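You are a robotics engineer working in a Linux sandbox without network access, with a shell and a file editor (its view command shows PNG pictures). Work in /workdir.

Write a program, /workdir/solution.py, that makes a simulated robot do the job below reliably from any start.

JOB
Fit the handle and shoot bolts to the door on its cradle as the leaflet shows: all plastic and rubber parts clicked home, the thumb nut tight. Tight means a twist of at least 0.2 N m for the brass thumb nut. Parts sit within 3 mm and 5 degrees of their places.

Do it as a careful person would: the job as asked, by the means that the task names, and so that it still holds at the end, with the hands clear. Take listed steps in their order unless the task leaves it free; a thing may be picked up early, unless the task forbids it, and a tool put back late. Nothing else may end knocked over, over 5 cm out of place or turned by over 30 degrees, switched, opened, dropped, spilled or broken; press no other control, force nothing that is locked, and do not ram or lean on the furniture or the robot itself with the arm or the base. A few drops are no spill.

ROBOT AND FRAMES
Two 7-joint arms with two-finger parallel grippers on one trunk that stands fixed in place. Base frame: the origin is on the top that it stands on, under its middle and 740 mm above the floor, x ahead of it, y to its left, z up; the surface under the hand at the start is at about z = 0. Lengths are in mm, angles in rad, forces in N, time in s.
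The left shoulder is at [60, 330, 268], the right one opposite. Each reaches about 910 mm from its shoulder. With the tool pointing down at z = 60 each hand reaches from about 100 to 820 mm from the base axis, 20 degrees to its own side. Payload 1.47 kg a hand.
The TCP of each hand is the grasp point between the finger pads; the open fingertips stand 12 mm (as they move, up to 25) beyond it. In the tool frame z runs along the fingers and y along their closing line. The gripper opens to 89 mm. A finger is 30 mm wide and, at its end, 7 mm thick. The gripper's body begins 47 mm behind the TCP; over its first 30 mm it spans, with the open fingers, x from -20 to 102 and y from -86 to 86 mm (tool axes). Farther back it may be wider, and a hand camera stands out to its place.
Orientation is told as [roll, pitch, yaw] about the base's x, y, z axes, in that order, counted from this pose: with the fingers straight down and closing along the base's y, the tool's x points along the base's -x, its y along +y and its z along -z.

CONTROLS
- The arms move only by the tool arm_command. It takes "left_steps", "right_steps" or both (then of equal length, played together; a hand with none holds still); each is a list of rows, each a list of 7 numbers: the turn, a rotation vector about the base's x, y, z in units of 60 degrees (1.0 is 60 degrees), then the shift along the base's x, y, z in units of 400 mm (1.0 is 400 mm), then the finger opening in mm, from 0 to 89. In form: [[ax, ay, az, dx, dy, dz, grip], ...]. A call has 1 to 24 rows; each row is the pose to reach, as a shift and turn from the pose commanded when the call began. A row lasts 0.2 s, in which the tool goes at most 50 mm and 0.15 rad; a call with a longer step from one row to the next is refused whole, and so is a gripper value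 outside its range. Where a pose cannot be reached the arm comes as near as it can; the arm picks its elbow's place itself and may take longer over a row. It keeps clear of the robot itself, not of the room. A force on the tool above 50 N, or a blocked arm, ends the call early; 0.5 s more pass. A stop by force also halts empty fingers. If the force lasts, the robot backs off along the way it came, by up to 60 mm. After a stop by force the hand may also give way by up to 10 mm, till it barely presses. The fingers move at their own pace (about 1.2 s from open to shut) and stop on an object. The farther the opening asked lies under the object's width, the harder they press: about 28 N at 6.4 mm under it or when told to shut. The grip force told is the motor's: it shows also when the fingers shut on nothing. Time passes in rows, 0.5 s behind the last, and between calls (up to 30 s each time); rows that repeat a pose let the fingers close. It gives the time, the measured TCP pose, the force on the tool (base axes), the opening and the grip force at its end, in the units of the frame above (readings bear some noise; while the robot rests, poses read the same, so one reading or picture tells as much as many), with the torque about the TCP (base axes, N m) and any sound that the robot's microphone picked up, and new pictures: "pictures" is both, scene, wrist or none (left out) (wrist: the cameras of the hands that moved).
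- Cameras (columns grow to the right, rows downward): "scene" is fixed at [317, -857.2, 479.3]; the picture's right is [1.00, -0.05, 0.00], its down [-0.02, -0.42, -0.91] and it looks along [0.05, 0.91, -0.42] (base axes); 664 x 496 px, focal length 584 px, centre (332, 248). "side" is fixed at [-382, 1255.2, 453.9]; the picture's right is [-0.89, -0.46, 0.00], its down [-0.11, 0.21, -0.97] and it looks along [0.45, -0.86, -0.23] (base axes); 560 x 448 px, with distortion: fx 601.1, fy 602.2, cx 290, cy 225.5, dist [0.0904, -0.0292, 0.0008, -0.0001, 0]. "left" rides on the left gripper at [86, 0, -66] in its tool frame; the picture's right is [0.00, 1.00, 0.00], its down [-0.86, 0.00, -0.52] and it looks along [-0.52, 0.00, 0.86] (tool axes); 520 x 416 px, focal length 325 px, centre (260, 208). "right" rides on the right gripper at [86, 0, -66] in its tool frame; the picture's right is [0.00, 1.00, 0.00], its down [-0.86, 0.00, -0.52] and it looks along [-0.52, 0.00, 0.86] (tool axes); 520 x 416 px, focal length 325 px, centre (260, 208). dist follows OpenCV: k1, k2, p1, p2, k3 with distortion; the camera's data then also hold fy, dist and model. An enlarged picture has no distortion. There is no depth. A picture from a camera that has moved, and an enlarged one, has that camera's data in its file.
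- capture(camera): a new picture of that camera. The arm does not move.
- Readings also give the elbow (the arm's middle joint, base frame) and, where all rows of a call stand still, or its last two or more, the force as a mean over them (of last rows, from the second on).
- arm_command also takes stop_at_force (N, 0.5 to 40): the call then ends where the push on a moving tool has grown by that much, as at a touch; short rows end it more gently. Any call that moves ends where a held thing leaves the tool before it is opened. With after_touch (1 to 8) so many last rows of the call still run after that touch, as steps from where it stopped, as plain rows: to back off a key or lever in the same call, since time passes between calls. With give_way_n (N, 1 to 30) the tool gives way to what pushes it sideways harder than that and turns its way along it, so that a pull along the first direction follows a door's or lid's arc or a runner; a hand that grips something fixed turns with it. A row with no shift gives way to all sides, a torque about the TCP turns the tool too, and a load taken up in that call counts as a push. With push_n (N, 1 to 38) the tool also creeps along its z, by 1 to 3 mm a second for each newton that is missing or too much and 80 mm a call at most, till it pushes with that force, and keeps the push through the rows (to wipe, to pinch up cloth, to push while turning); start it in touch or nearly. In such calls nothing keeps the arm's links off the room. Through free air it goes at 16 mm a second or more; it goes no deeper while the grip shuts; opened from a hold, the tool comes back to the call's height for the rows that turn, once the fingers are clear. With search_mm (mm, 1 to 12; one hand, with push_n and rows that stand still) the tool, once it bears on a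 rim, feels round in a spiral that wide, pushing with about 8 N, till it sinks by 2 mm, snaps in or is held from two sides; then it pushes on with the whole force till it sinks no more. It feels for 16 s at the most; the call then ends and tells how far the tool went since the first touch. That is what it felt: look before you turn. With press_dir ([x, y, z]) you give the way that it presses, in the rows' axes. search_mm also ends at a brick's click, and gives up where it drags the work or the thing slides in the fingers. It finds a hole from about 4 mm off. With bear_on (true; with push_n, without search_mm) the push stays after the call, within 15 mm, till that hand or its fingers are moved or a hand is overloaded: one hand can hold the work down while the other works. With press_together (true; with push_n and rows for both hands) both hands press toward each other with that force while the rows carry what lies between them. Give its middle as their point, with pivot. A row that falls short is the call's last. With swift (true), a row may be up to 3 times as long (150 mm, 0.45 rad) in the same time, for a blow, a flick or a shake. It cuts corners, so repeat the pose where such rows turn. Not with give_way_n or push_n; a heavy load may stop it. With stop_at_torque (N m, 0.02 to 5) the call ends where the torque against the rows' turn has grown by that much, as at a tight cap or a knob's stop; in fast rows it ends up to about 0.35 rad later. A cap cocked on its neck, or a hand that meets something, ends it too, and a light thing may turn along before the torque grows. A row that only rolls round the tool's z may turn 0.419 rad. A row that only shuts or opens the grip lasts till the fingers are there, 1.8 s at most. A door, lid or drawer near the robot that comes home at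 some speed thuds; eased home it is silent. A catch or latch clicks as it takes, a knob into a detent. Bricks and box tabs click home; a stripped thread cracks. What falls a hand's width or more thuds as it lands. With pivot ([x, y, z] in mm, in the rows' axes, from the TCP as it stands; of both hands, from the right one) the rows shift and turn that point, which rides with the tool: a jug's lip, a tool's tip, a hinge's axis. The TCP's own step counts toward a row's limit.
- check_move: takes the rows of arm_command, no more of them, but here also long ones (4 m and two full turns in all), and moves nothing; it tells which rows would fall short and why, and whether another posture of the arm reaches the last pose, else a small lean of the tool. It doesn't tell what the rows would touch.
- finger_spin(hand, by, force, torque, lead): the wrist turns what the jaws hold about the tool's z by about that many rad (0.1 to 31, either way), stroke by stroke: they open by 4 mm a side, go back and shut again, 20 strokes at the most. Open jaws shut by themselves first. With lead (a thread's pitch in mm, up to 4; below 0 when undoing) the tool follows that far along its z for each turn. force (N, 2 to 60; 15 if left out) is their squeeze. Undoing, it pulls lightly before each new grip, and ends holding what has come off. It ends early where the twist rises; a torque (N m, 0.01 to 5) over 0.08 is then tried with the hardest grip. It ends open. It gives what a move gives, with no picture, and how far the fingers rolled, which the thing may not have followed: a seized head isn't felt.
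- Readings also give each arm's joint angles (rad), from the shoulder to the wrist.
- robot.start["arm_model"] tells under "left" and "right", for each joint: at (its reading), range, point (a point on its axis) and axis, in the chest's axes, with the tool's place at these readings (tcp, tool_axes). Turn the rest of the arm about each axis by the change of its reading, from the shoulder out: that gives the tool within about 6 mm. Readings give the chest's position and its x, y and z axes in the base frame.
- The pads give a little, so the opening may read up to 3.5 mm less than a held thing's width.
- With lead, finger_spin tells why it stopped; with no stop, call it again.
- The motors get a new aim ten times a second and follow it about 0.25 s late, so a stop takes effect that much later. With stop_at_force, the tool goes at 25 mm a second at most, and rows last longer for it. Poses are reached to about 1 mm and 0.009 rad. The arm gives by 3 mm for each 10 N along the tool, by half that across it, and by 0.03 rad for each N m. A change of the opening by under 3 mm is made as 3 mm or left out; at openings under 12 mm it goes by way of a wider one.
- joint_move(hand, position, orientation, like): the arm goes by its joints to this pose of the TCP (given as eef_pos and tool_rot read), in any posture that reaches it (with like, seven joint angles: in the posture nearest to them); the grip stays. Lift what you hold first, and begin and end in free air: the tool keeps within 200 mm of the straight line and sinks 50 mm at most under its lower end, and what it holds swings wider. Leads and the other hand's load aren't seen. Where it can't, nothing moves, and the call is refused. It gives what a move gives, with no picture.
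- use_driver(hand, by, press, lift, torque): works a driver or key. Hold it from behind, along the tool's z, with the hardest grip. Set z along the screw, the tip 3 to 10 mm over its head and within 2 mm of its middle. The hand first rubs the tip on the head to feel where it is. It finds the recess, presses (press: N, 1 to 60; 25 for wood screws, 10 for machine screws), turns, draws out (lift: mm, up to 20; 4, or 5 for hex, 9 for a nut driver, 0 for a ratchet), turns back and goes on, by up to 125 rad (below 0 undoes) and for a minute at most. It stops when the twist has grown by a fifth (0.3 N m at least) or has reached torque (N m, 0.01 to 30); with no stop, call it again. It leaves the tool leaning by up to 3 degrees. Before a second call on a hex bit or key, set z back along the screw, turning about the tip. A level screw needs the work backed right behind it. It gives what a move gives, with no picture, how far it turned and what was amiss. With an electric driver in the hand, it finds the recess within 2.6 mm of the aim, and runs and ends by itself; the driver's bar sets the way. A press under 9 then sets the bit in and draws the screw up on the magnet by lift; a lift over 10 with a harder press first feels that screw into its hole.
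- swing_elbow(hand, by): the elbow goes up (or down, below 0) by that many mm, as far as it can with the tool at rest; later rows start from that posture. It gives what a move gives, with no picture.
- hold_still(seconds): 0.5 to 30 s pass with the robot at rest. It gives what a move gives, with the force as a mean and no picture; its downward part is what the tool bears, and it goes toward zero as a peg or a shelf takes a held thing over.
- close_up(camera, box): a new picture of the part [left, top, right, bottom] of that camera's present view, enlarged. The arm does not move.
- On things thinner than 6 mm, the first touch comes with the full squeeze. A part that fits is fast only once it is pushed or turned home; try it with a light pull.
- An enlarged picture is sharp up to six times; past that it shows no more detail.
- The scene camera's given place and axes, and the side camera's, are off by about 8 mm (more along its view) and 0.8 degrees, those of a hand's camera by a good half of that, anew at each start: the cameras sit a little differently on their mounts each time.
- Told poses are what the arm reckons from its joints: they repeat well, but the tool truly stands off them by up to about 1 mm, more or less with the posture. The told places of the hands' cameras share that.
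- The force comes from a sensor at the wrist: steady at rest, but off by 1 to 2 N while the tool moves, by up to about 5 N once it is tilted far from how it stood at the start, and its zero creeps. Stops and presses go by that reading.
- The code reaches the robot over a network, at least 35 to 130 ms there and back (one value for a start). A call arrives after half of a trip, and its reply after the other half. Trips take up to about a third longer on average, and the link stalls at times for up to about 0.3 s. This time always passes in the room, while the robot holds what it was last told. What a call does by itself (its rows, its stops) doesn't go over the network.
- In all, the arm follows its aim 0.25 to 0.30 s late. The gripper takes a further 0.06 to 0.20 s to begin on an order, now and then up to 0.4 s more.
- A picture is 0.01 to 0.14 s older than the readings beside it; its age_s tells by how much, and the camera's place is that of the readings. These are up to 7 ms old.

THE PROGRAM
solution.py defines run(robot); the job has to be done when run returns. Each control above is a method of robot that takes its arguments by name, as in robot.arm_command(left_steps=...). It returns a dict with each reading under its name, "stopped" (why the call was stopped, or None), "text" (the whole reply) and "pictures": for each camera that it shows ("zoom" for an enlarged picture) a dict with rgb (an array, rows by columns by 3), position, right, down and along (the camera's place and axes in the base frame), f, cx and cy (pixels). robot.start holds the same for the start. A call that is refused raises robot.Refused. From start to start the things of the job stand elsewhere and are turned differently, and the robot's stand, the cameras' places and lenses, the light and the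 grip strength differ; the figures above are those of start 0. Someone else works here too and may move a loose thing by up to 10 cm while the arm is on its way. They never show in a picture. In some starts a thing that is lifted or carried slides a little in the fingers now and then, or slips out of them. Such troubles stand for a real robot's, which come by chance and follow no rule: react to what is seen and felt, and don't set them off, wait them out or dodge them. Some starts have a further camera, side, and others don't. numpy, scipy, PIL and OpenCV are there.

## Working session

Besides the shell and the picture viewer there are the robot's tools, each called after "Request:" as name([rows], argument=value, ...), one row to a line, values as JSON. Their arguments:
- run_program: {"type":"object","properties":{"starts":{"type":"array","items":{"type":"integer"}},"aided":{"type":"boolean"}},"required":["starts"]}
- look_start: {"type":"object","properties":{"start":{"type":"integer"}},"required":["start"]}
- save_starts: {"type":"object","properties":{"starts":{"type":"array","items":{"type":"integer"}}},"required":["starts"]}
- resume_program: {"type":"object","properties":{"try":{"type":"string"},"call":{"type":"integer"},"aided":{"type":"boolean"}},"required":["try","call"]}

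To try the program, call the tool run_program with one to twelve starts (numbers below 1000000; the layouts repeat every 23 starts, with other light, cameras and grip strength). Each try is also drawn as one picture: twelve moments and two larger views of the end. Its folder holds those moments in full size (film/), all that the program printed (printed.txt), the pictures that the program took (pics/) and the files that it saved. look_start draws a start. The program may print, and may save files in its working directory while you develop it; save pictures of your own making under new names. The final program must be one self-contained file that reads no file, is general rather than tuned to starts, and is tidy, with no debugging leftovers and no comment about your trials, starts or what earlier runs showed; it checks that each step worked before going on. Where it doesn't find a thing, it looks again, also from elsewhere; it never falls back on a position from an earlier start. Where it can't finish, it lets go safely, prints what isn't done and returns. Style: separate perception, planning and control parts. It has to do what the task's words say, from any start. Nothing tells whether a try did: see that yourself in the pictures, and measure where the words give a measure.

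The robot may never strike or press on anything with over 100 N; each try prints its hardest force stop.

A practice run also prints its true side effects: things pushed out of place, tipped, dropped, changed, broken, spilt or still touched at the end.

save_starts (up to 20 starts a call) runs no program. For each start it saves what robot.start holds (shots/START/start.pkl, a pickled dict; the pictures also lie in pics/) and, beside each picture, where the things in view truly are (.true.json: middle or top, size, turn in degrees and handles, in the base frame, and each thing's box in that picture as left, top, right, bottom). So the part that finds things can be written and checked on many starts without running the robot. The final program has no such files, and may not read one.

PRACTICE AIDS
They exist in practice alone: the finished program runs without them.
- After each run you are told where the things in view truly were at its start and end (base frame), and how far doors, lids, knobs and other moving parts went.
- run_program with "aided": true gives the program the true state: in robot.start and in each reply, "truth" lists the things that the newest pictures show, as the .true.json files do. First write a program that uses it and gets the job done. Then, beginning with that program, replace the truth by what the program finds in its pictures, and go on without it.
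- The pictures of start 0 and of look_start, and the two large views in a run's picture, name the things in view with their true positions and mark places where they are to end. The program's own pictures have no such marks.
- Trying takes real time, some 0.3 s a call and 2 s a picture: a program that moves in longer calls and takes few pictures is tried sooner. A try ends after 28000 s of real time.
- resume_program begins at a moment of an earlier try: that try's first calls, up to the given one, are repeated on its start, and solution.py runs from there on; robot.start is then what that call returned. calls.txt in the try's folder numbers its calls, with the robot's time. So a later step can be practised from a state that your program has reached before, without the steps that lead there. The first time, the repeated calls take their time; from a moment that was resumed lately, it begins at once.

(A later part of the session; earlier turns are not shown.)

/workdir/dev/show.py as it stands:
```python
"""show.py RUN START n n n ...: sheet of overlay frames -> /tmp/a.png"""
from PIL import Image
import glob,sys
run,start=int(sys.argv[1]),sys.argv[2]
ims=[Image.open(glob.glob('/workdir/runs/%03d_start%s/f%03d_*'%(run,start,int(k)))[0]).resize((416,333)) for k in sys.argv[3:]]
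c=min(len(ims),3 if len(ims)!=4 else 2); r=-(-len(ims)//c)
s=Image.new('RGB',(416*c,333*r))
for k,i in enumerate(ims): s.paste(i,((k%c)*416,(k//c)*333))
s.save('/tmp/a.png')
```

```bash
cd /workdir && python dev/v.py 47 21 480 800 1 | cut -c1-210 | tail -75
```

```text
  > fit Fit([232.8 132.5 20.8 y-9.3 t179.7] s0.64 n242) f119 share (1.00) misfit 1.7
564 == recover right
565 the fingers did not shut on the shoot bolt as they should
565 == inspect shoot bolt@[235.9 -18.4 72.0 y-94.8 t0.4]
  > pose_from_one Fit([242.5 10.2 70.0 y-95.3 t0.0] s0.36 n238) f120 share (0.63) misfit 29.5
  > pose_from_two Fit([216.5 -184.9 59.2 y82.4 t23.9] s0.42 n446) f121 f122 share (0.62 0.84) misfit 223.9
  < journey (inf None None) 0.2s
572 == make_room shoot bolt@[216.5 -184.9 59.2 y82.4 t23.9] (B[239.4 -174.9 70.2 y90.4 t0.0])
572 == inspect shoot bolt@[216.5 -184.9 59.2 y82.4 t23.9]
  > pose_from_one Fit([241.3 8.0 70.0 y-94.7 t0.1] s0.37 n249) f123 share (0.57) misfit 209.3
  > pose_from_two Fit([215.8 -187.3 58.6 y79.7 t24.6] s0.38 n466) f124 f125 share (0.48 0.83) misfit 15.2
  scan 1.7s: bolt 1.00 [326,116,19] t0; guide 0.71 [497,-452,7] t90; guide 1.00 [112,-112,7] t90; guide 0.72 [505,-517,7] t90; guide 0.74 [104,-519,7] t90; clip 0.85 [157,-411,6] t0; clip 0.79 [479,-391,6] t0; 
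586   < inspect False 7.3s
  scan 0.9s: bolt 1.00 [326,116,19] t0; guide 0.71 [497,-452,7] t90; guide 1.00 [112,-112,7] t90; guide 0.72 [505,-517,7] t90; guide 0.74 [104,-519,7] t90; clip 0.85 [157,-411,6] t0; clip 0.79 [479,-391,6] t0; 
593 == inspect shoot bolt@[226.2 -135.5 72.0 y85.3 t0.2]
  > pose_from_one Fit([240.4 -0.8 70.0 y-94.5 t0.0] s0.31 n240) f126 share (0.66) misfit 256.7
  > pose_from_two Fit([240.7 7.7 71.3 y-94.7 t15.6] s0.38 n495) f127 f128 share (0.56 0.83) misfit 248.0
  scan 1.7s: bolt 1.00 [326,116,19] t0; guide 0.71 [497,-452,7] t90; guide 1.00 [112,-112,7] t90; guide 0.72 [505,-517,7] t90; guide 0.74 [104,-519,7] t90; clip 0.85 [157,-411,6] t0; clip 0.79 [479,-391,6] t0; 
605   < inspect False 7.0s
  scan 0.5s: bolt 1.00 [326,116,19] t0; guide 0.71 [497,-452,7] t90; guide 1.00 [112,-112,7] t90; guide 0.72 [505,-517,7] t90; guide 0.74 [104,-519,7] t90; clip 0.85 [157,-411,6] t0; clip 0.79 [479,-391,6] t0; 
614 == inspect shoot bolt@[221.3 -190.4 72.0 y85.3 t0.2]
  > pose_from_one Fit([241.2 6.2 69.9 y-94.6 t0.0] s0.35 n240) f129 share (0.66) misfit 211.7
  > pose_from_two Fit([222.8 -185.6 73.4 y84.7 t2.4] s0.39 n502) f130 f131 share (0.52 0.92) misfit 7.5
  scan 1.7s: bolt 1.00 [326,116,19] t0; guide 0.71 [497,-452,7] t90; guide 1.00 [112,-112,7] t90; guide 0.72 [505,-517,7] t90; guide 0.74 [104,-519,7] t90; clip 0.85 [157,-411,6] t0; clip 0.79 [479,-391,6] t0; 
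624   < inspect False 6.6s
  scan 0.5s: bolt 1.00 [326,116,19] t0; guide 0.71 [497,-452,7] t90; guide 1.00 [112,-112,7] t90; guide 0.72 [505,-517,7] t90; guide 0.74 [104,-519,7] t90; clip 0.85 [157,-411,6] t0; clip 0.79 [479,-391,6] t0; 
634 == inspect shoot bolt@[345.3 -344.8 17.0 y93.6 t0.0]
  > pose_from_one Fit([346.7 -325.0 18.0 y90.1 t0.0] s0.45 n209) f132 share (0.02) misfit 24.4
  > pose_from_two Fit([346.2 -117.7 16.4 y-90.1 t18.4] s0.31 n468) f133 f134 share (0.14 0.05) misfit 242.4
  scan 1.9s: bolt 1.00 [326,116,19] t0; guide 0.71 [497,-452,7] t90; guide 1.00 [112,-112,7] t90; guide 0.72 [505,-517,7] t90; guide 0.74 [104,-519,7] t90; clip 0.85 [157,-411,6] t0; clip 0.79 [479,-391,6] t0; 
645   < inspect False 7.3s
  scan 0.6s: bolt 1.00 [326,116,19] t0; guide 0.71 [497,-452,7] t90; guide 1.00 [112,-112,7] t90; guide 0.72 [505,-517,7] t90; guide 0.74 [104,-519,7] t90; clip 0.85 [157,-411,6] t0; clip 0.79 [479,-391,6] t0; 
656 == inspect shoot bolt@[207.2 80.6 72.0 y-89.6 t0.0]
  > pose_from_one Fit([249.7 33.2 54.0 y-94.6 t0.0] s0.32 n213) f135 share (0.57) misfit 66.9
  > pose_from_two Fit([226.7 -147.2 79.6 y88.4 t23.1] s0.27 n497) f136 f137 share (0.54 0.59) misfit 243.6
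  scan 1.9s: bolt 1.00 [326,116,19] t0; guide 0.71 [497,-452,7] t90; guide 1.00 [112,-112,7] t90; guide 0.72 [505,-517,7] t90; guide 0.74 [104,-519,7] t90; clip 0.85 [157,-411,6] t0; clip 0.79 [479,-391,6] t0; 
668   < inspect False 7.4s
668 == inspect shoot bolt@[346.9 -66.5 0.0 y-89.9 t0.0]
  > pose_from_one Fit([362.9 -69.4 0.0 y-89.9 t0.1] s0.71 n62) f138 share (1.00) misfit 16.4
  > pose_from_two Fit([359.3 -294.7 13.5 y90.1 t28.7] s0.48 n364) f139 f140 share (0.99 0.00) misfit 240.3
  scan 0.1s: bolt 1.00 [326,116,19] t0; guide 0.71 [497,-452,7] t90; guide 1.00 [112,-112,7] t90; guide 0.72 [505,-517,7] t90; guide 0.74 [104,-519,7] t90; clip 0.85 [157,-411,6] t0; clip 0.79 [479,-391,6] t0; 
685   < inspect False 4.2s
685 == inspect shoot bolt@[343.7 -30.8 17.0 y-89.9 t0.1]
  > pose_from_one Fit([341.5 -24.4 16.9 y-89.3 t0.1] s0.39 n187) f141 share (0.23) misfit 6.8
  > pose_from_two Fit([342.2 -0.1 68.4 y-88.4 t8.6] s0.26 n420) f142 f143 share (0.13 0.16) misfit 60.9
  scan 2.1s: bolt 1.00 [326,116,19] t0; guide 0.71 [497,-452,7] t90; guide 1.00 [112,-112,7] t90; guide 0.72 [505,-517,7] t90; guide 0.74 [104,-519,7] t90; clip 0.85 [157,-411,6] t0; clip 0.79 [479,-391,6] t0; 
699   < inspect False 7.4s
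699 == inspect shoot bolt@[232.6 131.6 17.0 y-9.6 t0.3]
  > pose_from_one Fit([240.0 153.5 7.1 y-14.7 t0.2] s0.68 n241) f144 share (0.86) misfit 25.8
  > pose_from_two Fit([237.6 155.7 1.7 y-16.9 t12.0] s0.78 n502) f145 f146 share (0.97 1.00) misfit 18.1
  < journey (9.68 Grip(r [296.2 146.7 34.9 y157.4 t158.8] w12/28 room2.8 hold[54.1, -0.2, 0.4]) Grip(r [235.4 -113.0 101.8 y-92.2 t160.3] w12/21 room1.3 hold[54.1, -0.2, 0.4] -> [239.4 -174.9 78.0 y90.4 t180.0]
  > fit Fit([238.1 156.6 5.4 y-17.0 t168.0] s0.78 n170) f147 share (0.93) misfit 0.7
  > pose_in_hand Fit([238.1 -174.4 110.6 y89.7 t179.6] s0.61 n125) f148 share (0.87) misfit 1.7
  > fit Fit([259.2 -173.7 66.1 y0.3 t0.2] s0.77 n260) f149 share (0.85) misfit 0.5
  seat shift [-0.16  1.2   0.  ]
  > fit Fit([274.4 -173.7 51.9 y0.2 t0.0] s0.75 n175) f150
  seat shift [0.76 0.8  0.  ]
#444 t736.8 arm_c {saf: 3} r 236.3,-112.1,112.1 -0.143,0.31,1.534 F-0.1,0.3,-0.2 g12.5/28 STOP 3 (right hand): F
#445 t738.2 arm_c {'push_n': 6, 'give_way_n': 1.5} r 236.3,-111.8,112.0 -0.15,0.307,1.532 F-0.4,-0.5,4.5 g12.5/28
#447 t740.0 arm_c {saf: 3} r 236.1,-112.1,112.1 -0.152,0.31,1.532 F0.0,-0.3,0.2 g12.5/28 STOP 2 (right hand): F
#448 t757.1 arm_c {'push_n': 8, 'search_mm': 3} r 235.6,-114.0,112.2 -0.149,0.3,1.513 F1.6,2.0,7.4 g12.5/28  {'the right tool went since the first touch': [-0.7, -2.3, 0.1]}
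#450 t758.9 arm_c {saf: 3} r 235.8,-116.2,112.0 -0.147,0.311,1.531 F0.4,-0.4,0.4 g12.5/28 STOP 2 (right hand): F
#451 t767.7 arm_c {'push_n': 8, 'search_mm': 3} r 235.3,-119.1,106.9 -0.147,0.309,1.524 F-0.5,-0.6,1.0 g12.0/28 STOP 4 (right hand): sank {'the right tool went since the first touch': [-0.5, -3.1, -5.1]}
#453 t769.6 arm_c {saf: 3} r 235.5,-118.6,107.1 -0.148,0.311,1.524 F-0.2,-0.6,0.9 g12.0/28 STOP 2 (right hand): F
770   < lower False 0.0s
  > pose_in_hand Fit([237.5 -173.4 110.6 y90.2 t179.9] s0.69 n122) f151 share (0.80) misfit 0.5
  > fit Fit([259.6 -173.3 66.2 y-0.0 t0.2] s0.68 n272) f152 share (0.70) misfit 0.3
  seat shift [0.19 1.69 0.  ]
  > fit Fit([274.2 -173.3 52.1 y0.2 t0.0] s0.78 n175) f153
  seat shift [0.37 1.14 0.  ]
#461 t777.6 arm_c {saf: 3} r 236.2,-110.3,106.7 -0.148,0.31,1.541 F0.1,0.3,0.1 g12.0/28 STOP 4 (right hand): F
#462 t779.0 arm_c {'push_n': 6, 'give_way_n': 1.5} r 236.1,-109.9,106.5 -0.148,0.309,1.539 F-0.6,0.2,4.6 g12.0/28
#464 t780.8 arm_c {saf: 3} r 236.6,-109.6,106.9 -0.146,0.31,1.541 F-0.4,-0.3,1.2 g12.0/28 STOP 2 (right hand): F
#465 t792.9 arm_c {'push_n': 8, 'search_mm': 3} r 238.3,-113.4,103.8 -0.135,0.306,1.534 F-0.7,-0.1,0.3 g12.0/28 STOP 4 (right hand): sank {'the right tool went since the first touch': [1.8, -4.6, -2.5]}
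#467 t794.7 arm_c {saf: 3} r 238.3,-113.3,103.8 -0.135,0.305,1.534 F-0.3,-0.4,0.0 g12.0/28 STOP 1 (right hand): F
```

View /workdir/runs/047_start21/film/06_959s.png

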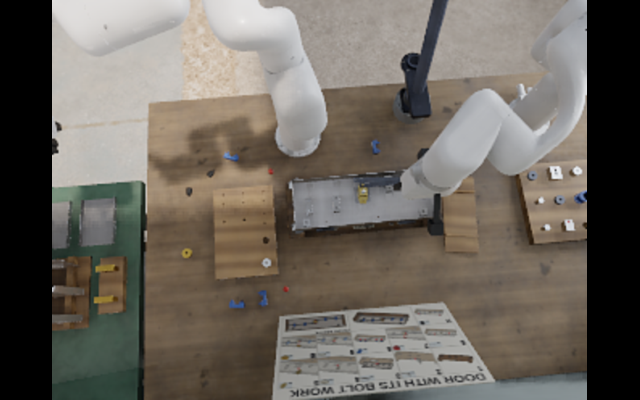

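```bash
cd /workdir && python dev/show.py 47 21 120 121 122 129 130 131 && cat src/30_fit.py | sed -n 1,231p
```

```text
# ======================================================================================
# Perception
# ======================================================================================

class View:
    """A picture with its camera's pose, and the bodies of the hand that stand in its way."""

    def __init__(self, picture, camera, correction=None, blockers=None):
        self.camera = camera
        axes = np.c_[picture["right"], picture["down"], picture["along"]]
        self.told = pose(Rotation.from_matrix(axes).as_matrix(), picture["position"])
        self.pose = self.told if correction is None else self.told @ correction
        self.f, self.centre = picture["f"], np.array([picture["cx"], picture["cy"]]) - 0.5
        self.rgb = picture["rgb"]
        self.size = np.array(self.rgb.shape[1::-1])
        self.blockers = blockers or Solids()
        self._blurred, self._fields = {}, {}

    @property
    def eye(self):
        return self.pose[:3, 3]

    def project(self, points):
        local = (points - self.eye) @ self.pose[:3, :3]
        return self.centre + self.f * local[..., :2] / np.maximum(local[..., 2:], 1e-3)

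    def rays(self, pixels):
        flat = (np.atleast_2d(pixels) - self.centre) / self.f
        return unit(np.c_[flat, np.ones(len(flat))] @ self.pose[:3, :3].T)

    def on_level(self, pixels, z):
        rays = self.rays(pixels)
        return self.eye + rays * (z - self.eye[2]) / np.minimum(rays[:, 2:], -0.05)

    def covers(self, points, border=3):
        pixels = self.project(points)
        return ((pixels > border) & (pixels < self.size - 1 - border)).all(axis=-1)

    def pixel_size(self, point):
        return max(float((point - self.eye) @ self.pose[:3, 2]), 1.0) / self.f

    def colours(self, points, blur=0.8):
        """The colours at these points in space, from a picture smoothed over so many pixels."""
        level = int(np.clip(round(2 * np.log2(blur / 0.8)), 0, 7))
        if level not in self._blurred:
            self._blurred[level] = cv2.GaussianBlur(self.rgb.astype(np.float32), (0, 0), 0.8 * 2 ** (level / 2))
        pixels = self.project(points).astype(np.float32).reshape(len(points), -1, 2)
        values = cv2.remap(self._blurred[level], pixels, None, cv2.INTER_LINEAR, borderMode=cv2.BORDER_REPLICATE)
        return values.reshape(*points.shape[:-1], 3)

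    def shrunk(self, scale):
        """The picture at a smaller scale, and where the hand leaves it free."""
        size = np.maximum(np.round(self.size * scale).astype(int), 8)
        small = cv2.resize(self.rgb.astype(np.float32), size, interpolation=cv2.INTER_AREA)
        free = np.ones(small.shape[:2], np.uint8)
        for _, corners in self.blockers.bodies:
            cv2.fillConvexPoly(free, cv2.convexHull(self.project_shrunk(corners, small)), 0)
        return small, cv2.erode(free, np.ones((5, 5)))

    def project_shrunk(self, points, small):
        """The whole pixels at which points show in a shrunk picture."""
        pixels = (self.project(points) + 0.5) * small.shape[1::-1] / self.size - 0.5
        return np.round(np.clip(pixels, -1e4, 1e4)).astype(np.int32)

    def edge_field(self, scale):
        """For each pixel of the shrunk picture, the edge there as a vector at twice its angle."""
        scale = min(1.12 ** round(np.log(scale) / np.log(1.12)), 1.0)
        if scale not in self._fields:
            small, free = self.shrunk(scale)
            small = cv2.GaussianBlur(small, (0, 0), 0.7)
            slope = cv2.Sobel(small, -1, 1, 0) + 1j * cv2.Sobel(small, -1, 0, 1)
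            field = np.square(slope).sum(axis=2) / np.square(8 * (small.mean(axis=2) + 50))
            field *= free / (np.abs(field) + 0.04 ** 2)
            self._fields[scale] = np.dstack([field.real, field.imag]).astype(np.float32)
        return self._fields[scale]


Fit = namedtuple("Fit", "pose score seen")
Fit.__doc__ = "A pose, the share of the edges in sight that the pictures confirm, and their count."


def edges_in_sight(shape, T, view, others=None):
    """Edge points of a shape at pose T that a view should show, with their tangents."""
    eye = apply(inverse(T), view.eye)
    points, tangents = shape.edges(eye)
    shown = ~shape.solids.hide(points, eye, -0.12)
    points, tangents = apply(T, points[shown]), tangents[shown] @ T[:3, :3].T
    shown = view.covers(points) & (np.abs((tangents * unit(points - view.eye)).sum(axis=1)) < 0.96)
    points, tangents = points[shown], tangents[shown]
    shown = ~view.blockers.hide(points, view.eye, 0.4)
    if others is not None:
        shown &= ~others.hide(points, view.eye, -0.2)
    return points[shown], tangents[shown]


def find_edges(view, points, tangents, reach):
    """Looks across each edge point, within a reach, for the likeliest step in colour.

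    Returns the directions looked in, the offsets found and how clear each step is (0 to 1).
    """
    pixel = view.pixel_size(points.mean(axis=0))
    pitch = max(reach / 8, 0.6 * pixel)
    half = max(int(round(reach / pitch)), 2) + 2
    offsets = np.arange(-half, half + 1) * pitch
    across = unit(np.cross(tangents, points - view.eye))
    along = np.array([-1.0, 0.0, 1.0]) * max(1.3 * pixel, 0.3)
    grid = (points[:, None, None] + offsets[None, :, None, None] * across[:, None, None]
            + along[None, None, :, None] * tangents[:, None, None])
    blur = max(0.8, 0.8 * pitch / pixel)
    colours = view.colours(grid, blur)
    profile = colours.mean(axis=2)
    slope = np.linalg.norm(profile[:, 2:] - profile[:, :-2], axis=2) / (2 * pitch / pixel)
    drift = np.linalg.norm(colours[:, 1:-1, 2] - colours[:, 1:-1, 0], axis=2) / (2 * along[2] / pixel)
    slope = np.maximum(slope - drift, 0) * np.hypot(blur, 1.0) / (profile[:, 1:-1].mean(axis=2) + 50)
    peak = (slope[:, 1:-1] >= slope[:, :-2]) & (slope[:, 1:-1] > slope[:, 2:])
    clarity = slope[:, 1:-1] ** 2 / (slope[:, 1:-1] ** 2 + 0.045 ** 2)
    merit = peak * clarity * slope[:, 1:-1] ** 0.3 * np.exp(-(offsets[2:-2] / offsets[-3]) ** 2)
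    rows, best = np.arange(len(points)), merit.argmax(axis=1)
    before, top, after = (slope[rows, best + k] for k in range(3))
    between = np.clip(0.5 * (before - after) / np.minimum(before - 2 * top + after, -1e-9), -0.5, 0.5)
    return across, offsets[2:-2][best] + between * pitch, (peak * clarity)[rows, best]


def fit(shape, T, views, slack, reaches=(3.0, 1.5, 0.8, 0.4), others=None, frame=None):
    """Moves a shape from pose T till its edges lie on those in the pictures.

    slack tells how far the pose may be off T: three turns, then three shifts, about and along
    the axes of a frame (if left out, those of the base frame, laid through the shape's origin).
    """
    start = frame = pose(position=T[:3, 3]) if frame is None else frame
    basis = np.kron(np.eye(2), start[:3, :3])
    prior = basis @ np.diag(1 / np.square(slack)) @ basis.T
    within, score, seen = inverse(frame) @ T, 0.0, 0
    for reach in np.repeat(reaches, 2):
        found = []
        for view in views:
            points, tangents = edges_in_sight(shape, T, view, others)
            if len(points):
                floor = max(0.12, 0.6 * view.pixel_size(T[:3, 3]))
                found.append((points, *find_edges(view, points, tangents, reach), np.full(len(points), floor)))
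        if sum(len(f[0]) for f in found) < 8:
            return Fit(T, 0.0, 0)
        points, across, offsets, clarity, floor = (np.concatenate(column) for column in zip(*found))
        jacobian = np.c_[np.cross(points - frame[:3, 3], across), across]
        drift, step = difference(frame, start), np.zeros(6)
        for share in (1.0, 0.6, 0.4, 0.3):
            scale = np.maximum(share * reach, floor)
            weights = clarity / (1 + ((offsets - jacobian @ step) / scale) ** 2) ** 2 / (2 * scale) ** 2
            weights *= min(1.0, 60 / len(points))  # the errors along an edge don't average out
            step = np.linalg.solve(jacobian.T @ (weights[:, None] * jacobian) + prior,
                                   jacobian.T @ (weights * offsets) - prior @ drift)
        frame = moved(frame, step)
        T = frame @ within
        misses = (offsets - jacobian @ step) / np.maximum(2 * floor, 0.35)
        score, seen = float(np.mean(clarity * np.exp(-misses ** 2))), len(points)
    return Fit(T, score, seen)


def grid(centre, half_x, half_y, cell):
    """Level points around a centre."""
    xs, ys = (np.arange(-round(half / cell), round(half / cell) + 1) * cell for half in (half_x, half_y))
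    return np.stack(np.meshgrid(xs, ys, [0.0]), axis=-1).reshape(-1, 3) + centre


def search(shape, guesses, view, shifts, cell, count):
    """Tries a shape at each guessed pose with each shift; gives the poses that match a view best."""
    field = view.edge_field(view.pixel_size(guesses[0][:3, 3] + shifts.mean(axis=0)) / cell)
    scale = np.array(field.shape[1::-1]) / view.size
    lens = np.c_[np.r_[np.diag(view.f * scale), [(0, 0)]], np.r_[(view.centre + 0.5) * scale - 0.5, 1]]
    lens = lens @ view.pose[:3, :3].T
    batches = np.array_split((shifts @ lens.T).astype(np.float32), len(shifts) // 600 + 1)
    matches = []
    for T in guesses:
        eye = apply(inverse(T), view.eye)
        points, tangents = shape.edges(eye)
        chosen = np.linspace(0, len(points) - 1, min(len(points), 200)).astype(int)
        chosen = chosen[~shape.solids.hide(points[chosen], eye, -0.12)]
        if not len(chosen):  # the camera would be inside the shape
            continue
        points, tangents = apply(T, points[chosen]), tangents[chosen] @ T[:3, :3].T
        along = (view.project(points + tangents) - view.project(points)) @ (1, 1j)
        weights = -along ** 2 / (np.abs(along) + 1e-6) / np.abs(along).sum()
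        weights = np.c_[weights.real, weights.imag].ravel().astype(np.float32)
        seen, scores = (lens @ (points - view.eye).T).astype(np.float32), []
        for batch in batches:
            u, v, w = (seen[k] + batch[:, k:k + 1] for k in range(3))
            scores.append(cv2.remap(field, u / w, v / w, cv2.INTER_NEAREST).reshape(len(batch), -1) @ weights)
        scores = np.concatenate(scores)
        for _ in range(min(count, 3)):
            best = scores.argmax()
            matches.append((scores[best], shifted(T, shifts[best])))
            good = np.flatnonzero(scores > 0.3 * scores[best])
            scores[good[np.abs(shifts[good] - shifts[best]).max(axis=1) < 8 * cell]] = -1
    corners, distinct = shape.solids.corners[::5], []
    for score, T in sorted(matches, key=lambda match: -match[0]):
        if score < 0 or len(distinct) == count:
            break
        if all(np.abs(apply(T, corners) - apply(other, corners)).max() > 5 * cell for other in distinct):
            distinct.append(T)
    return distinct


def mount_from(sightings):
    """How a camera truly sits on its hand, from (view, pose) sightings of a thing flat on the bench.

    Gives the thing's pose as well, and by how many mm the sightings disagree.
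    """
    def misfits(p):
        correction, thing = pose(turn(p[:3]), p[3:6]), at(p[6], p[7], 0, p[8])
        errors = [difference(view.told @ correction @ inverse(view.pose) @ T, thing) for view, T in sightings]
        return np.r_[np.ravel(np.array(errors) / (0.004, 0.004, 0.002, 0.5, 0.5, 0.7)), p[:3] / 0.01, p[3:6] / 8]

    T = sightings[0][1]
    solution = least_squares(misfits, np.r_[np.zeros(6), T[:2, 3], yaw_of(T)], loss="soft_l1", x_scale="jac")
    p, spread = solution.x, np.abs(solution.fun[:-6].reshape(-1, 6)[:, 3:]).max() * 0.6
    return pose(turn(p[:3]), p[3:6]), at(*p[6:8], 0, p[8]), spread


def mount_correction(sightings):
    """The same from sightings of the door, which is fitted anew in each view from where they all put it."""
    views = [view for view, _ in sightings]
    for reaches in ((3, 1.5, 0.8), *[(2, 1, 0.6)] * 3):
        correction, door, _ = mount_from(sightings)
        for view in views:
            view.pose = view.told @ correction
        fits = [fit(DOOR, door, [view], (0.006, 0.006, 0.006, 1.5, 1.5, 1.5), reaches) for view in views]
        sightings = [(view, found.pose) for view, found in zip(views, fits)]
    correction, door, spread = mount_from(sightings)
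    return correction, door, spread if sorted(found.score for found in fits)[-3] > 0.42 else np.inf
```

View /tmp/a.png

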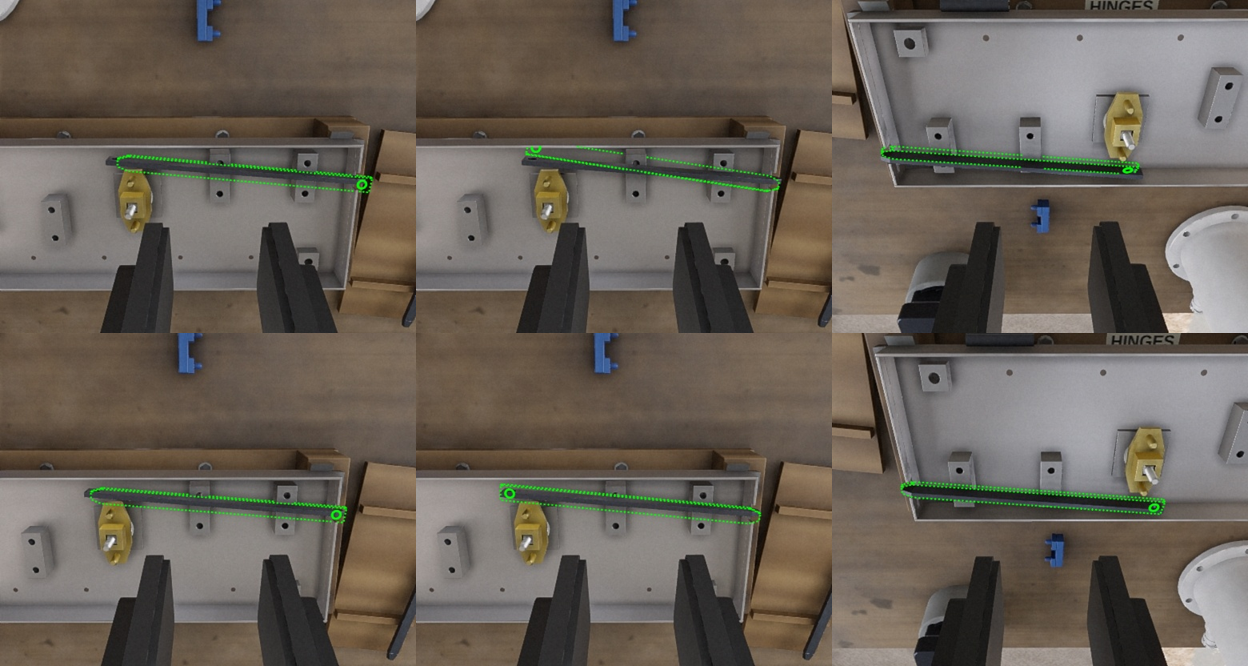

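```bash
cd /workdir && cat src/35_bench.py
```

```text
FLAT = (0.001, 0.001, 0.05, 6, 6, 0.5)
RESTING = (0.015, 0.015, 0.2, 3, 3, 0.2)
FREE = (0.3, 0.3, 0.3, 4, 4, 4)
SQUARE = (-0.05, 0, 0.05)


def tones(colours):
    """Redness, yellowness and lightness, on scales that don't depend on the exposure."""
    red, green, blue = np.moveaxis(np.log(colours + 5.0), -1, 0)
    return np.stack([red - green, green - blue, np.log(colours.mean(axis=-1) + 5)], axis=-1)


def outline_share(kind, T, view, others=None):
    """The share of a part's outline along which a view shows its colour inside and another outside."""
    points, tangents = edges_in_sight(kind.shape, T, view, others)
    step = unit(np.cross(tangents, points - view.eye)) * max(1.0, 2.3 * view.pixel_size(T[:3, 3]))
    body = kind.shape.solids.placed(T)
    ahead, behind = (body.hide(2 * (points + k * step) - view.eye, view.eye) for k in (1, -1))
    rim = ahead != behind
    if rim.sum() < 6:
        return 0.0
    inward = np.where(ahead[rim, None], step[rim], -step[rim])
    inside, outside = (tones(view.colours(points[rim] + k * inward)) for k in (1, -1))
    distinct = np.linalg.norm(inside - outside, axis=1) > 0.13
    inside[:, 2] -= outside[:, 2]
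    return float(np.mean(distinct & np.all((inside > kind.colour.low) & (inside < kind.colour.high), axis=1)))


def peaks(response, view, least, spacing):
    """The pixels of a view at which a shrunk map of it has peaks, the highest first."""
    rows, columns = np.nonzero((response > least) & (response == cv2.dilate(response, np.ones((spacing, spacing)))))
    order = np.argsort(-response[rows, columns])
    return (np.c_[columns, rows][order] + 0.5) * view.size / response.shape[::-1] - 0.5


def blobs(kind, view, count):
    """Pixels where something of a part's size and colour stands out from its ground, the clearest first."""
    cell = kind.radius / 6
    small, free = view.shrunk(min(view.pixel_size(view.on_level(view.size / 2, 10)[0]) / cell, 1.0))
    ground = cv2.medianBlur(np.clip(small, 0, 255).astype(np.uint8), 25)
    tone = tones(cv2.GaussianBlur(small, (0, 0), 1.6))
    tone[..., 2] -= tones(ground)[..., 2]
    fits = np.all((tone > np.subtract(kind.colour.low, 0.08)) & (tone < np.add(kind.colour.high, 0.08)), axis=2)
    tone[..., :2] -= tones(ground)[..., :2]
    response = np.maximum(tone @ kind.colour.contrast, 0).astype(np.float32) * fits
    response = (cv2.GaussianBlur(response, (0, 0), 2.0) - cv2.GaussianBlur(response, (0, 0), 6.0)) * free
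    return peaks(response, view, 0.07, 9)[:count]


def odd_spots(kind, view, things, covered):
    """Pixels around which many edges of a part's colour are neither those of some things nor in covered room."""
    small, free = view.shrunk(min(view.pixel_size(view.on_level(view.size / 2, 10)[0]) / 1.5, 1.0))
    for thing in things:
        points, tangents = edges_in_sight(thing.shape, thing.pose, view)
        strokes = view.project_shrunk(points[:, None] + tangents[:, None] * [[-3], [3]], small)
        cv2.polylines(free, list(strokes), False, 0, 5)
    for _, corners in covered.bodies:
        if ((corners - view.eye) @ view.pose[:3, 2]).min() > 10:
            outline = cv2.convexHull(view.project_shrunk(corners, small))
            cv2.polylines(cv2.fillConvexPoly(free, outline, 0), [outline], True, 0, 7)
    tone = tones(cv2.GaussianBlur(small, (0, 0), 0.7))
    fits = np.all((tone > kind.colour.low)[..., :2] & (tone < kind.colour.high)[..., :2], axis=2)
    detail = np.minimum(np.square((tone[..., 2] - cv2.GaussianBlur(tone[..., 2], (0, 0), 1.2)) / 0.03), 1)
    return peaks(cv2.GaussianBlur(detail * fits * free, (0, 0), 15), view, 0.1, 25)


def best_fit(shape, poses, views, slack, reaches, others=None):
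    fits = [fit(shape, T, views, slack, reaches, others) for T in poses]
    return max(fits, key=lambda f: f.score * f.seen / (f.seen + 25), default=Fit(np.eye(4), 0.0, 0))


def with_ends_matched(bolt, views, slack, others):
    """A shoot bolt's fit, slid along its length or turned end for end till the views show its eye and its tip."""
    poses = [bolt.pose @ end @ at(x) for end in (at(), at(2 * BOLT.middle[0], yaw=PI)) for x in range(-16, 17, 4)]
    ends = best_fit(BOLT_ENDS, poses, views, (0.002, 0.002, 0.002, 1.5, 1.5, 0.5), (2.5, 1.2, 0.5), others)
    found = fit(BOLT.shape, ends.pose, views, slack, (1.2, 0.5), others)
    return found._replace(score=(found.score + ends.score) / 2)


def clip_marks(T, view):
    """How clearly a view shows a clip's dark groove and its hole where a pose has them."""
    def lightness(points):
        return np.log(view.colours(apply(T, points)).mean(axis=(0, 2)) + 5)

    sight, groove, hole = unit(apply(inverse(T), view.eye)), 0.0, 0.0
    ring = np.array([[turn(a * Z) @ X] for a in np.arange(0, 2 * PI, 0.12)])
    facing = ring[ring[:, 0] @ sight > 0.4]
    if len(facing):
        wall = lightness(7 * facing + np.arange(7, 10, 0.1)[:, None] * Z)
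        groove = (np.minimum(wall[:-8], wall[8:]) - wall[4:-4]).max()
    if sight[2] < -0.15:
        hole = lightness(ring * [[5], [1.5]]) @ (1, -1)
    return max(groove, 0) + 0.3 * max(hole, 0)


def with_cap_matched(clip, views, slack, others):
    """The fit of a clip that lies on its side, turned end for end if its groove and its hole say so."""
    turned = clip.pose @ pose(turn(PI * X), CLIP_WALL * Z)
    if abs(turned[2, 2]) > 0.7 or sum(clip_marks(turned, view) - clip_marks(clip.pose, view) for view in views) < 0.05:
        return clip
    return clip._replace(pose=fit(CLIP.shape, turned, views, slack, (1.2, 0.5), others).pose)


def likeliest(kind, poses, views, slack, reaches, others):
    """Of the fits of a part that begin at some poses, the one that edges, colour and room bear out best."""
    def weight(found):
        share = np.mean([outline_share(kind, found.pose, view, others) for view in views])
        points = apply(found.pose, kind.shape.points)
        sunk = np.mean((others.clearance(points) < -1.5) | (points[:, 2] < -3.5))
        shown = found.seen / (found.seen + 2 * kind.radius * len(views))
        return found.score * (0.6 + share) * shown * max(1 - 5 * sunk, 0.6)

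    fits = [fit(kind.shape, T, views, slack, reaches, others) for T in poses]
    if kind is BOLT:
        fits = [with_ends_matched(found, views, slack, others) for found in sorted(fits, key=weight)[-4:]]
    best = max(fits, key=weight)
    return with_cap_matched(best, views, slack, others) if kind is CLIP else best


def find_flat(shape, views, centre, half_x, half_y, yaws, others=None, cell=3.0):
    """Looks in a region of the bench for a thing that stands flat."""
    poses = []
    for view in views:
        shifts = grid((0, 0, 0), half_x, half_y, cell)
        shifts = shifts[view.covers(shifts + centre, -100)]
        if len(shifts):
            poses += search(shape, [at(*centre, yaw) for yaw in yaws], view, shifts, cell, 2)
    return best_fit(shape, poses, views, FLAT, (2 * cell, cell, 1.5, 0.8), others)


def find_door(view, centre, half_x, half_y):
    """Looks for the door around a point, allowing for a camera that sits off its told place."""
    guesses = [at(*centre, yaw) for yaw in np.arange(-4, 5) * 0.05]
    poses = search(DOOR, guesses, view, grid((0, 0, 0), half_x, half_y, 4.0), 4.0, 2)
    return best_fit(DOOR, poses, [view], (0.03, 0.03, 0.05, 8, 8, 15), (8, 5, 3, 1.5, 0.8))


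def find_fallen_door(views, centre, others):
    """Looks around a point for the door, lying at any slant on the bench or the cradle."""
    guesses, corners = [], DOOR.solids.corners
    for yaw, roll, pitch in itertools.product(np.arange(-4, 5) * 0.06, np.arange(-4, 5) * 0.25, np.arange(-2, 3) * 0.1):
        R = turn(yaw * Z) @ turn(pitch * X) @ turn(roll * Y)
        guesses += [pose(R, (*centre[:2], foot - (corners @ R[2]).min())) for foot in (0, 20, 40, 60)]
    poses = [T for view in views[-2:] for T in search(DOOR, guesses, view, grid((0, 0, 0), 96, 72, 6.0), 6.0, 6)]
    return best_fit(DOOR, poses, views, (0.2, 0.2, 0.1, 10, 10, 20), (12, 8, 5, 3, 1.5, 0.8), others)


def door_misfit(T, seat):
    """How far any point of the door is from its place, along any axis."""
    return np.abs(apply(T, DOOR.points) - apply(seat, DOOR.points)).max()


def door_is_seated(T, seat):
    """Whether the door lies flat between the cradle's tabs. On one of them, an end of it would stand high."""
    return door_misfit(T, seat) < 7 and (apply(T, DOOR.points) - apply(seat, DOOR.points))[:, 2].max() < 4


def guesses_at(kind, rests, view, pixel, ground):
    """Poses of a part whose middle shows at a pixel, for each way to lie on the ground."""
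    step = min(0.26, 5 / kind.radius)
    placed = [(T, view.on_level(pixel, ground + apply(T, kind.middle)[2])[0]) for T in rests]
    return [shifted(spun, (x, y, ground)) for T, (x, y, _) in placed for spun in kind.spun(T, step)]


def merit(kind, T, views, others):
    """How well the views that show a place bear out a part there, by its edges and by its colour."""
    marks, others = [(0.0, 1e-3)], others.near(apply(T, kind.middle), kind.radius + 100)
    for view in views:
        if view.covers(apply(T, kind.middle)):
            poses = search(kind.shape, [T], view, grid((0, 0, 0), 7, 7, 1.0), 1.0, 1)
            found = best_fit(kind.shape, poses, [view], RESTING, (1.5,), others)
            share = outline_share(kind, found.pose, view, others)
            marks.append((found.score * share * min(found.seen / 70, 1), found.seen))
    marks, weights = np.transpose(marks)
    return float(np.average(marks, weights=weights))


def pose_from_one(kind, hint, view, others):
    """The pose of a part that lies in a usual way near a hinted pose, from a close view."""
    cell, poses = max(kind.radius / 40, 0.7), [hint]
    pixel, shifts = view.project(apply(hint, kind.middle)), grid((0, 0, 0), 18 * cell, 18 * cell, cell)
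    levels, counts = np.unique(others.level_under(apply(hint, kind.shape.points) + 8 * Z).round(), return_counts=True)
    for ground in levels[np.argsort(-counts)[:3]]:
        poses += search(kind.shape, guesses_at(kind, kind.rests, view, pixel, ground), view, shifts, cell, 3)
    return likeliest(kind, poses, [view], RESTING, (3, 1.5, 0.8, 0.4), others)


def guesses_around(kind, pivot, point):
    """Poses of a part, turned in every way that it may lie, that have a place of it at a point."""
    tilts = np.radians({BOLT: (0, 6, 12, 20), WASHER: (0, 15, 30, 45)}.get(kind, np.arange(0, 181, 22.5)))
    rests = [kind.lying(tilt, azimuth) for tilt in tilts for azimuth in (
        np.arange(0, 2 * PI / kind.folds, 0.45 / max(np.sin(tilt), 0.05)) if kind.folds else [PI / 2])]
    return [shifted(T, point - apply(T, pivot)) for rest in rests for T in kind.spun(rest, min(0.26, 7 / kind.radius))]


def pose_from_two(kind, hints, views, others):
    """The pose of a part that lies in any way near the first of some hinted poses, from two close views."""
    point, cell = apply(hints[0], kind.middle), max(kind.radius / 30, 0.7)
    guesses, poses = guesses_around(kind, kind.middle, point), list(hints)
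    for first, second in (views, views[::-1]):
        ray = unit(point - first.eye)
        along = (np.arange(-25, 26)[:, None, None] * cell * ray + grid((0, 0, 0), cell, cell, cell)).reshape(-1, 3)
        for T in search(kind.shape, guesses, first, grid((0, 0, 0), 12 * cell, 12 * cell, cell), cell, 6):
            poses += search(kind.shape, [T], second, along, cell, 1)
    return likeliest(kind, poses, views, FREE, (4 * cell, 2.5 * cell, 1.5 * cell, 0.5), others)


def pose_in_hand(kind, T, tool, view):
    """The pose of a held part that was gripped at T, but may have slid between the fingers.

    One view hardly tells how far off the part is, so a slide is taken to go down and out of the fingers.
    """
    closing, ray = tool[:3, 1], T[:3, 3] - view.eye
    ray = unit(ray - (ray @ closing) * closing)
    pads = pose(np.c_[np.cross(closing, ray), closing, ray], apply(tool, (0, 0, 18)))
    fall = unit(tool[:3, 2] - Z) @ pads[:3, :3]

    def slide(distance_seen):
        """The shift, in the axes of the pads, that shows as so long across the view."""
        beyond = max(distance_seen * np.sign(fall[0]) - 1.3, 0)
        return np.array([distance_seen, 0, beyond * fall[2] / max(abs(fall[0]), 0.5)])

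    def settle(guess, turning):
        found = fit(kind.shape, guess, [view], (0.015, turning, 0.015, 1.5, 1, 1.2), (2.5, 1.2, 0.5),
                    frame=pose(pads[:3, :3], (guess @ inverse(T) @ pads)[:3, 3]))
        shift = (inverse(pads) @ found.pose @ inverse(T) @ pads)[:3, 3]
        return found._replace(pose=shifted(found.pose, (slide(shift[0])[2] - shift[2]) * ray))

    def weight(found):
        way = distance(found.pose @ inverse(T) @ pads, pads)
        share = outline_share(kind, found.pose, view)
        return found.score * np.sqrt(found.seen) * (0.6 + share) / (1 + (way / 25) ** 2)

    firm = settle(T, 0.008)
    if firm.score > 0.55 and kind.misfit(firm.pose, T) < 1.8:
        return firm
    guesses = [pads @ pose(turn(a * Y), aside * Y) @ inverse(pads) @ T
               for a in np.arange(-8, 9) * 0.08 for aside in (-1.2, 0, 1.2)]
    shifts = np.array([slide(way) for way in np.arange(-14, 15) * 0.7]) @ pads[:3, :3].T
    slid = max((settle(guess, 0.1) for guess in [firm.pose] + search(kind.shape, guesses, view, shifts, 0.7, 5)),
               key=weight)
    return slid if weight(slid) > 1.2 * weight(firm) else firm


def seat_as_seen(seat, anchor, views, others):
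    """A seat, shifted to where the views show the thing that it belongs to."""
    def shift(found):
        return (found.pose @ inverse(anchor.pose) @ seat - seat)[:3, 3] * (1, 1, 0)

    slack = (0.002, 0.002, 0.01 if anchor.kind is None else 0.03, 1.5, 1.5, 0.3)
    fits = [fit(anchor.shape, shifted(anchor.pose, aside), views, slack, (2, 1, 0.4), others)
            for aside in grid((0, 0, 0), 2.4, 2.4, 2.4)]
    found = max(fits, key=lambda f: f.score * f.seen / (f.seen + 25) / (1 + (np.linalg.norm(shift(f)) / 5) ** 2))
    trusted = found.score > 0.3 and found.seen > 20 and np.linalg.norm(shift(found)) < 6
    return shifted(seat, shift(found)) if trusted else seat


class Thing:
    """A shape at a pose. A part has a kind, and is loose till it is fitted."""

    def __init__(self, shape, T, kind=None, score=1.0):
        self.shape, self.pose, self.kind, self.score = shape, T, kind, score
        self.loose = kind is not None
        self.views = []  # close views that show the part where it is now
        self.failures = 0

    @property
    def middle(self):
        return apply(self.pose, self.kind.middle if self.kind else (0, 0, 0))

    @property
    def solids(self):
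        return self.shape.solids.placed(self.pose)


def lies_over(thing, part):
    """Whether a part lies on the cradle or in the door, as the thing may be, or close to where the door is held."""
    return bool(np.all(np.abs(apply(inverse(thing.pose), part.middle)[:2]) < (76, 196)))


class Bench:
    """What is known of the things on the bench."""

    def __init__(self):
        self.clear()

    def clear(self):
        self.things, self.dismissed = [], []
        self.door = self.cradle = self.board = None
        self.foreign = robot_room() + unexplored_room()

    def add(self, *arguments):
        self.things.append(Thing(*arguments))
        return self.things[-1]

    def fitted(self, kind):
        return [t for t in self.things if t.kind is kind and not t.loose]

    def sightings(self, kind):
        """The loose parts of a kind that may be there, the surest first."""
        return sorted((t for t in self.things if t.kind is kind and t.loose), key=lambda t: -t.score)

    def loose(self, kinds=KINDS):
        """The surest sightings, as many of each kind as are still to be fitted."""
        return [t for kind in kinds for t in self.sightings(kind)[:kind.count - len(self.fitted(kind))]]

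    def solids(self, without=(), loose=True):
        things = [t for t in self.things if not t.loose] + (self.loose() if loose else [])
        return Solids(body for t in things if t not in without for body in t.solids.bodies) + self.foreign

    def in_work_place(self, points):
        """Which points lie on this job's stretch of the bench, clear of the things that aren't part of it."""
        offsets = points[:, 1] - self.cradle.pose[1, 3]
        clear = self.foreign.clearance(points * (1, 1, 0) + 10 * Z) > 4
        return clear & (offsets > -610) & (offsets < 520) & (points[:, 0] > -40)

    def dismiss(self, part):
        self.things = [t for t in self.things if t is not part]
        self.dismissed.append(part)

    def _rivals(self, kind, middle):
        """The sightings that can't be true if a part of this kind has its middle there."""
        return [t for t in self.things if t.kind and (t.kind is kind or max(kind.radius, t.kind.radius) < 35)
                and np.linalg.norm(t.middle - middle) < 0.6 * min(kind.radius + t.kind.radius, 50)]

    def drop_doubles(self, part):
        doubles = [t for t in self._rivals(part.kind, part.middle) if t.loose and t.score < 0.5]
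        doubles += [t for t in self.sightings(part.kind) if np.linalg.norm(t.middle - part.middle) < 8]
        self.things = [t for t in self.things if t is part or t not in doubles]

    def _on_mark(self, point):
        """Whether a label or a hole lies there that can pass for a part."""
        marks = [apply(self.cradle.pose, (59, y, 0)) for y in range(-24, 25, 12)]
        marks += [apply(self.door.pose, (SPINDLE_X, 0, 0)), apply(self.board.pose, (30, 54, 0))]
        return any(np.linalg.norm((mark - point)[:2]) < 13 for mark in marks)

    def note(self, kind, T, views, others):
        """Takes a sighting of a part, unless something surer is known to be there."""
        middle = apply(T, kind.middle)
        usual = abs(T[2, 2] - kind.rests[0][2, 2]) < 0.2
        doubts = sum(t.kind is kind and np.linalg.norm(t.middle - middle) < 15 for t in self.dismissed)
        score = merit(kind, T, views, others) * (1.0 if usual else 0.75) * 0.5 ** (doubts + self._on_mark(middle))
        rivals = self._rivals(kind, middle)
        if score > 0.17 and all(t.loose and t.score < score for t in rivals):
            self.things = [t for t in self.things if t not in rivals]
            self.add(kind.shape, T, kind, score)

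    def find_neighbours(self, views):
        """Finds the things around the cradle that are not part of the job."""
        x, y, _ = self.cradle.pose[:3, 3]
        self.foreign = robot_room() + surroundings_room().placed(at(x, y))
        found = find_flat(LEAFLET, views, (x + 280, y, 0), 70, 200, np.arange(-3, 4) * 0.04, cell=4.0)
        for T in [found.pose] if found.score > 0.3 else [at(x + 255, y + aside) for aside in (-150, 150)]:
            self.foreign += LEAFLET.solids.placed(T)
        found = find_flat(OTHER_KIT, views, (x + 30, y + 600, 0), 120, 170, SQUARE)
        if found.score > 0.35:
            self.foreign += other_kit_room().placed(found.pose)

    def _blob_poses(self, kind, view, fixed):
        """Poses of a small part that may explain the spots of its colour in a view."""
        raised, tried = fixed.placed(at(z=6)), 0
        for pixel in blobs(kind, view, 60):
            point = raised.first_hit(view.on_level(pixel, 6), view.eye)
            known = [t for t in self.things if t.kind and t.score > 0.55
                     and np.linalg.norm(view.project(t.middle) - pixel) * view.pixel_size(t.middle) < 11]
            if known or not self.in_work_place(point)[0] or tried >= kind.count + 7:
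                continue
            tried, cell = tried + 1, max(view.pixel_size(point[0]), 0.9)
            near = fixed.near(point[0], 110)
            guesses = guesses_at(kind, kind.rests, view, pixel, near.level_under(point[0]))
            poses = search(kind.shape, guesses, view, grid((0, 0, 0), kind.radius / 2, kind.radius / 2, cell), cell, 3)
            yield best_fit(kind.shape, poses, [view], RESTING, (2.5, 1.2), near)

    def _edge_poses(self, kind, view, fixed, levels, rests):
        """Poses of a part that match the edges anywhere in a view."""
        cell = float(np.clip(kind.radius / 10, 1.2, 3.0))
        corners = view.on_level(view.size * np.array([(0.5, 0.5), (0, 0), (1, 1)]), 0)
        half = min(np.linalg.norm(corners[1:] - corners[0], axis=1).max(), 450)
        coarse = grid(corners[0], half, half, 5 * cell)
        coarse = coarse[self.in_work_place(coarse)]
        ground = fixed.level_under(coarse + 90 * Z)
        for level in levels:
            shifts = coarse[(np.abs(ground - level) < 13) & view.covers(coarse + level * Z, 5)] - corners[0]
            shifts = (shifts[:, None] + grid((0, 0, 0), 2 * cell, 2 * cell, cell)).reshape(-1, 3)
            guesses = [shifted(T, corners[0] + level * Z)
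                       for rest in rests for T in kind.spun(rest, 2 * cell / kind.radius)]
            for T in search(kind.shape, guesses, view, shifts, cell, 2 * kind.count + 2) if len(shifts) else ():
                yield fit(kind.shape, T, [view], (0.02, 0.02, 0.1, 6, 6, 0.5), (2 * cell, cell, 1.2), fixed)

    def _propped_handles(self, view, fixed):
        """Poses of the handle, at any slant, that may explain the odd spots in a view."""
        covered = sum((t.solids for t in self.loose() if t.kind is not HANDLE), self.foreign)
        spots = odd_spots(HANDLE, view, [t for t in self.things if not t.loose], covered)
        points = fixed.placed(at(z=18)).first_hit(view.on_level(spots, 22), view.eye) if len(spots) else spots
        for point in points[self.in_work_place(points)][:3] if len(points) else ():
            guesses = [T for T in guesses_around(HANDLE, (10, 0, 30), point)
                       if apply(T, HANDLE.shape.solids.corners)[:, 2].min() > -25]
            poses = search(HANDLE.shape, guesses, view, grid((0, 0, 0), 26, 26, 2.2), 2.2, 16)
            yield likeliest(HANDLE, poses, [view], FREE, (10, 6, 3, 1.2), fixed.near(point, 150))

    def scan(self, views, kinds, thorough=False):
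        """Notes the loose parts of these kinds that the views show."""
        fixed = self.solids(loose=False)
        for rack in [t for t in self.things if t.shape is RACK and BOLT in kinds]:
            for y in RACK_ROWS:
                poses = [rack.pose @ at(0, y, RACK_TOP, yaw) @ at(-BOLT.middle[0]) for yaw in (0, PI)]
                self.note(BOLT, best_fit(BOLT.shape, poses, views, FLAT, (5, 3, 1.5, 0.8)).pose, views, fixed)
        for kind, view in itertools.product(kinds, views):
            wanting = len([t for t in self.loose([kind]) if t.score > 0.4]) + len(self.fitted(kind)) < kind.count
            fits = [self._blob_poses(kind, view, fixed)] if kind in SMALL_KINDS else []
            if wanting and thorough:
                levels = (0, RACK_TOP, CRADLE_TOP + 20) if kind is BOLT else (0, BOARD_TOP, CRADLE_TOP + 2)
                fits.append(self._edge_poses(kind, view, fixed, levels, kind.rests))
                fits += [self._propped_handles(view, fixed)] if kind is HANDLE else []
            elif wanting and not fits:
                fits.append(self._edge_poses(kind, view, fixed, (RACK_TOP if kind is BOLT else 0,), kind.rests[:1]))
            for found in itertools.chain(*fits):
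                if found.score > 0.3 and found.seen > 25:
                    self.note(kind, found.pose, views, fixed)
```

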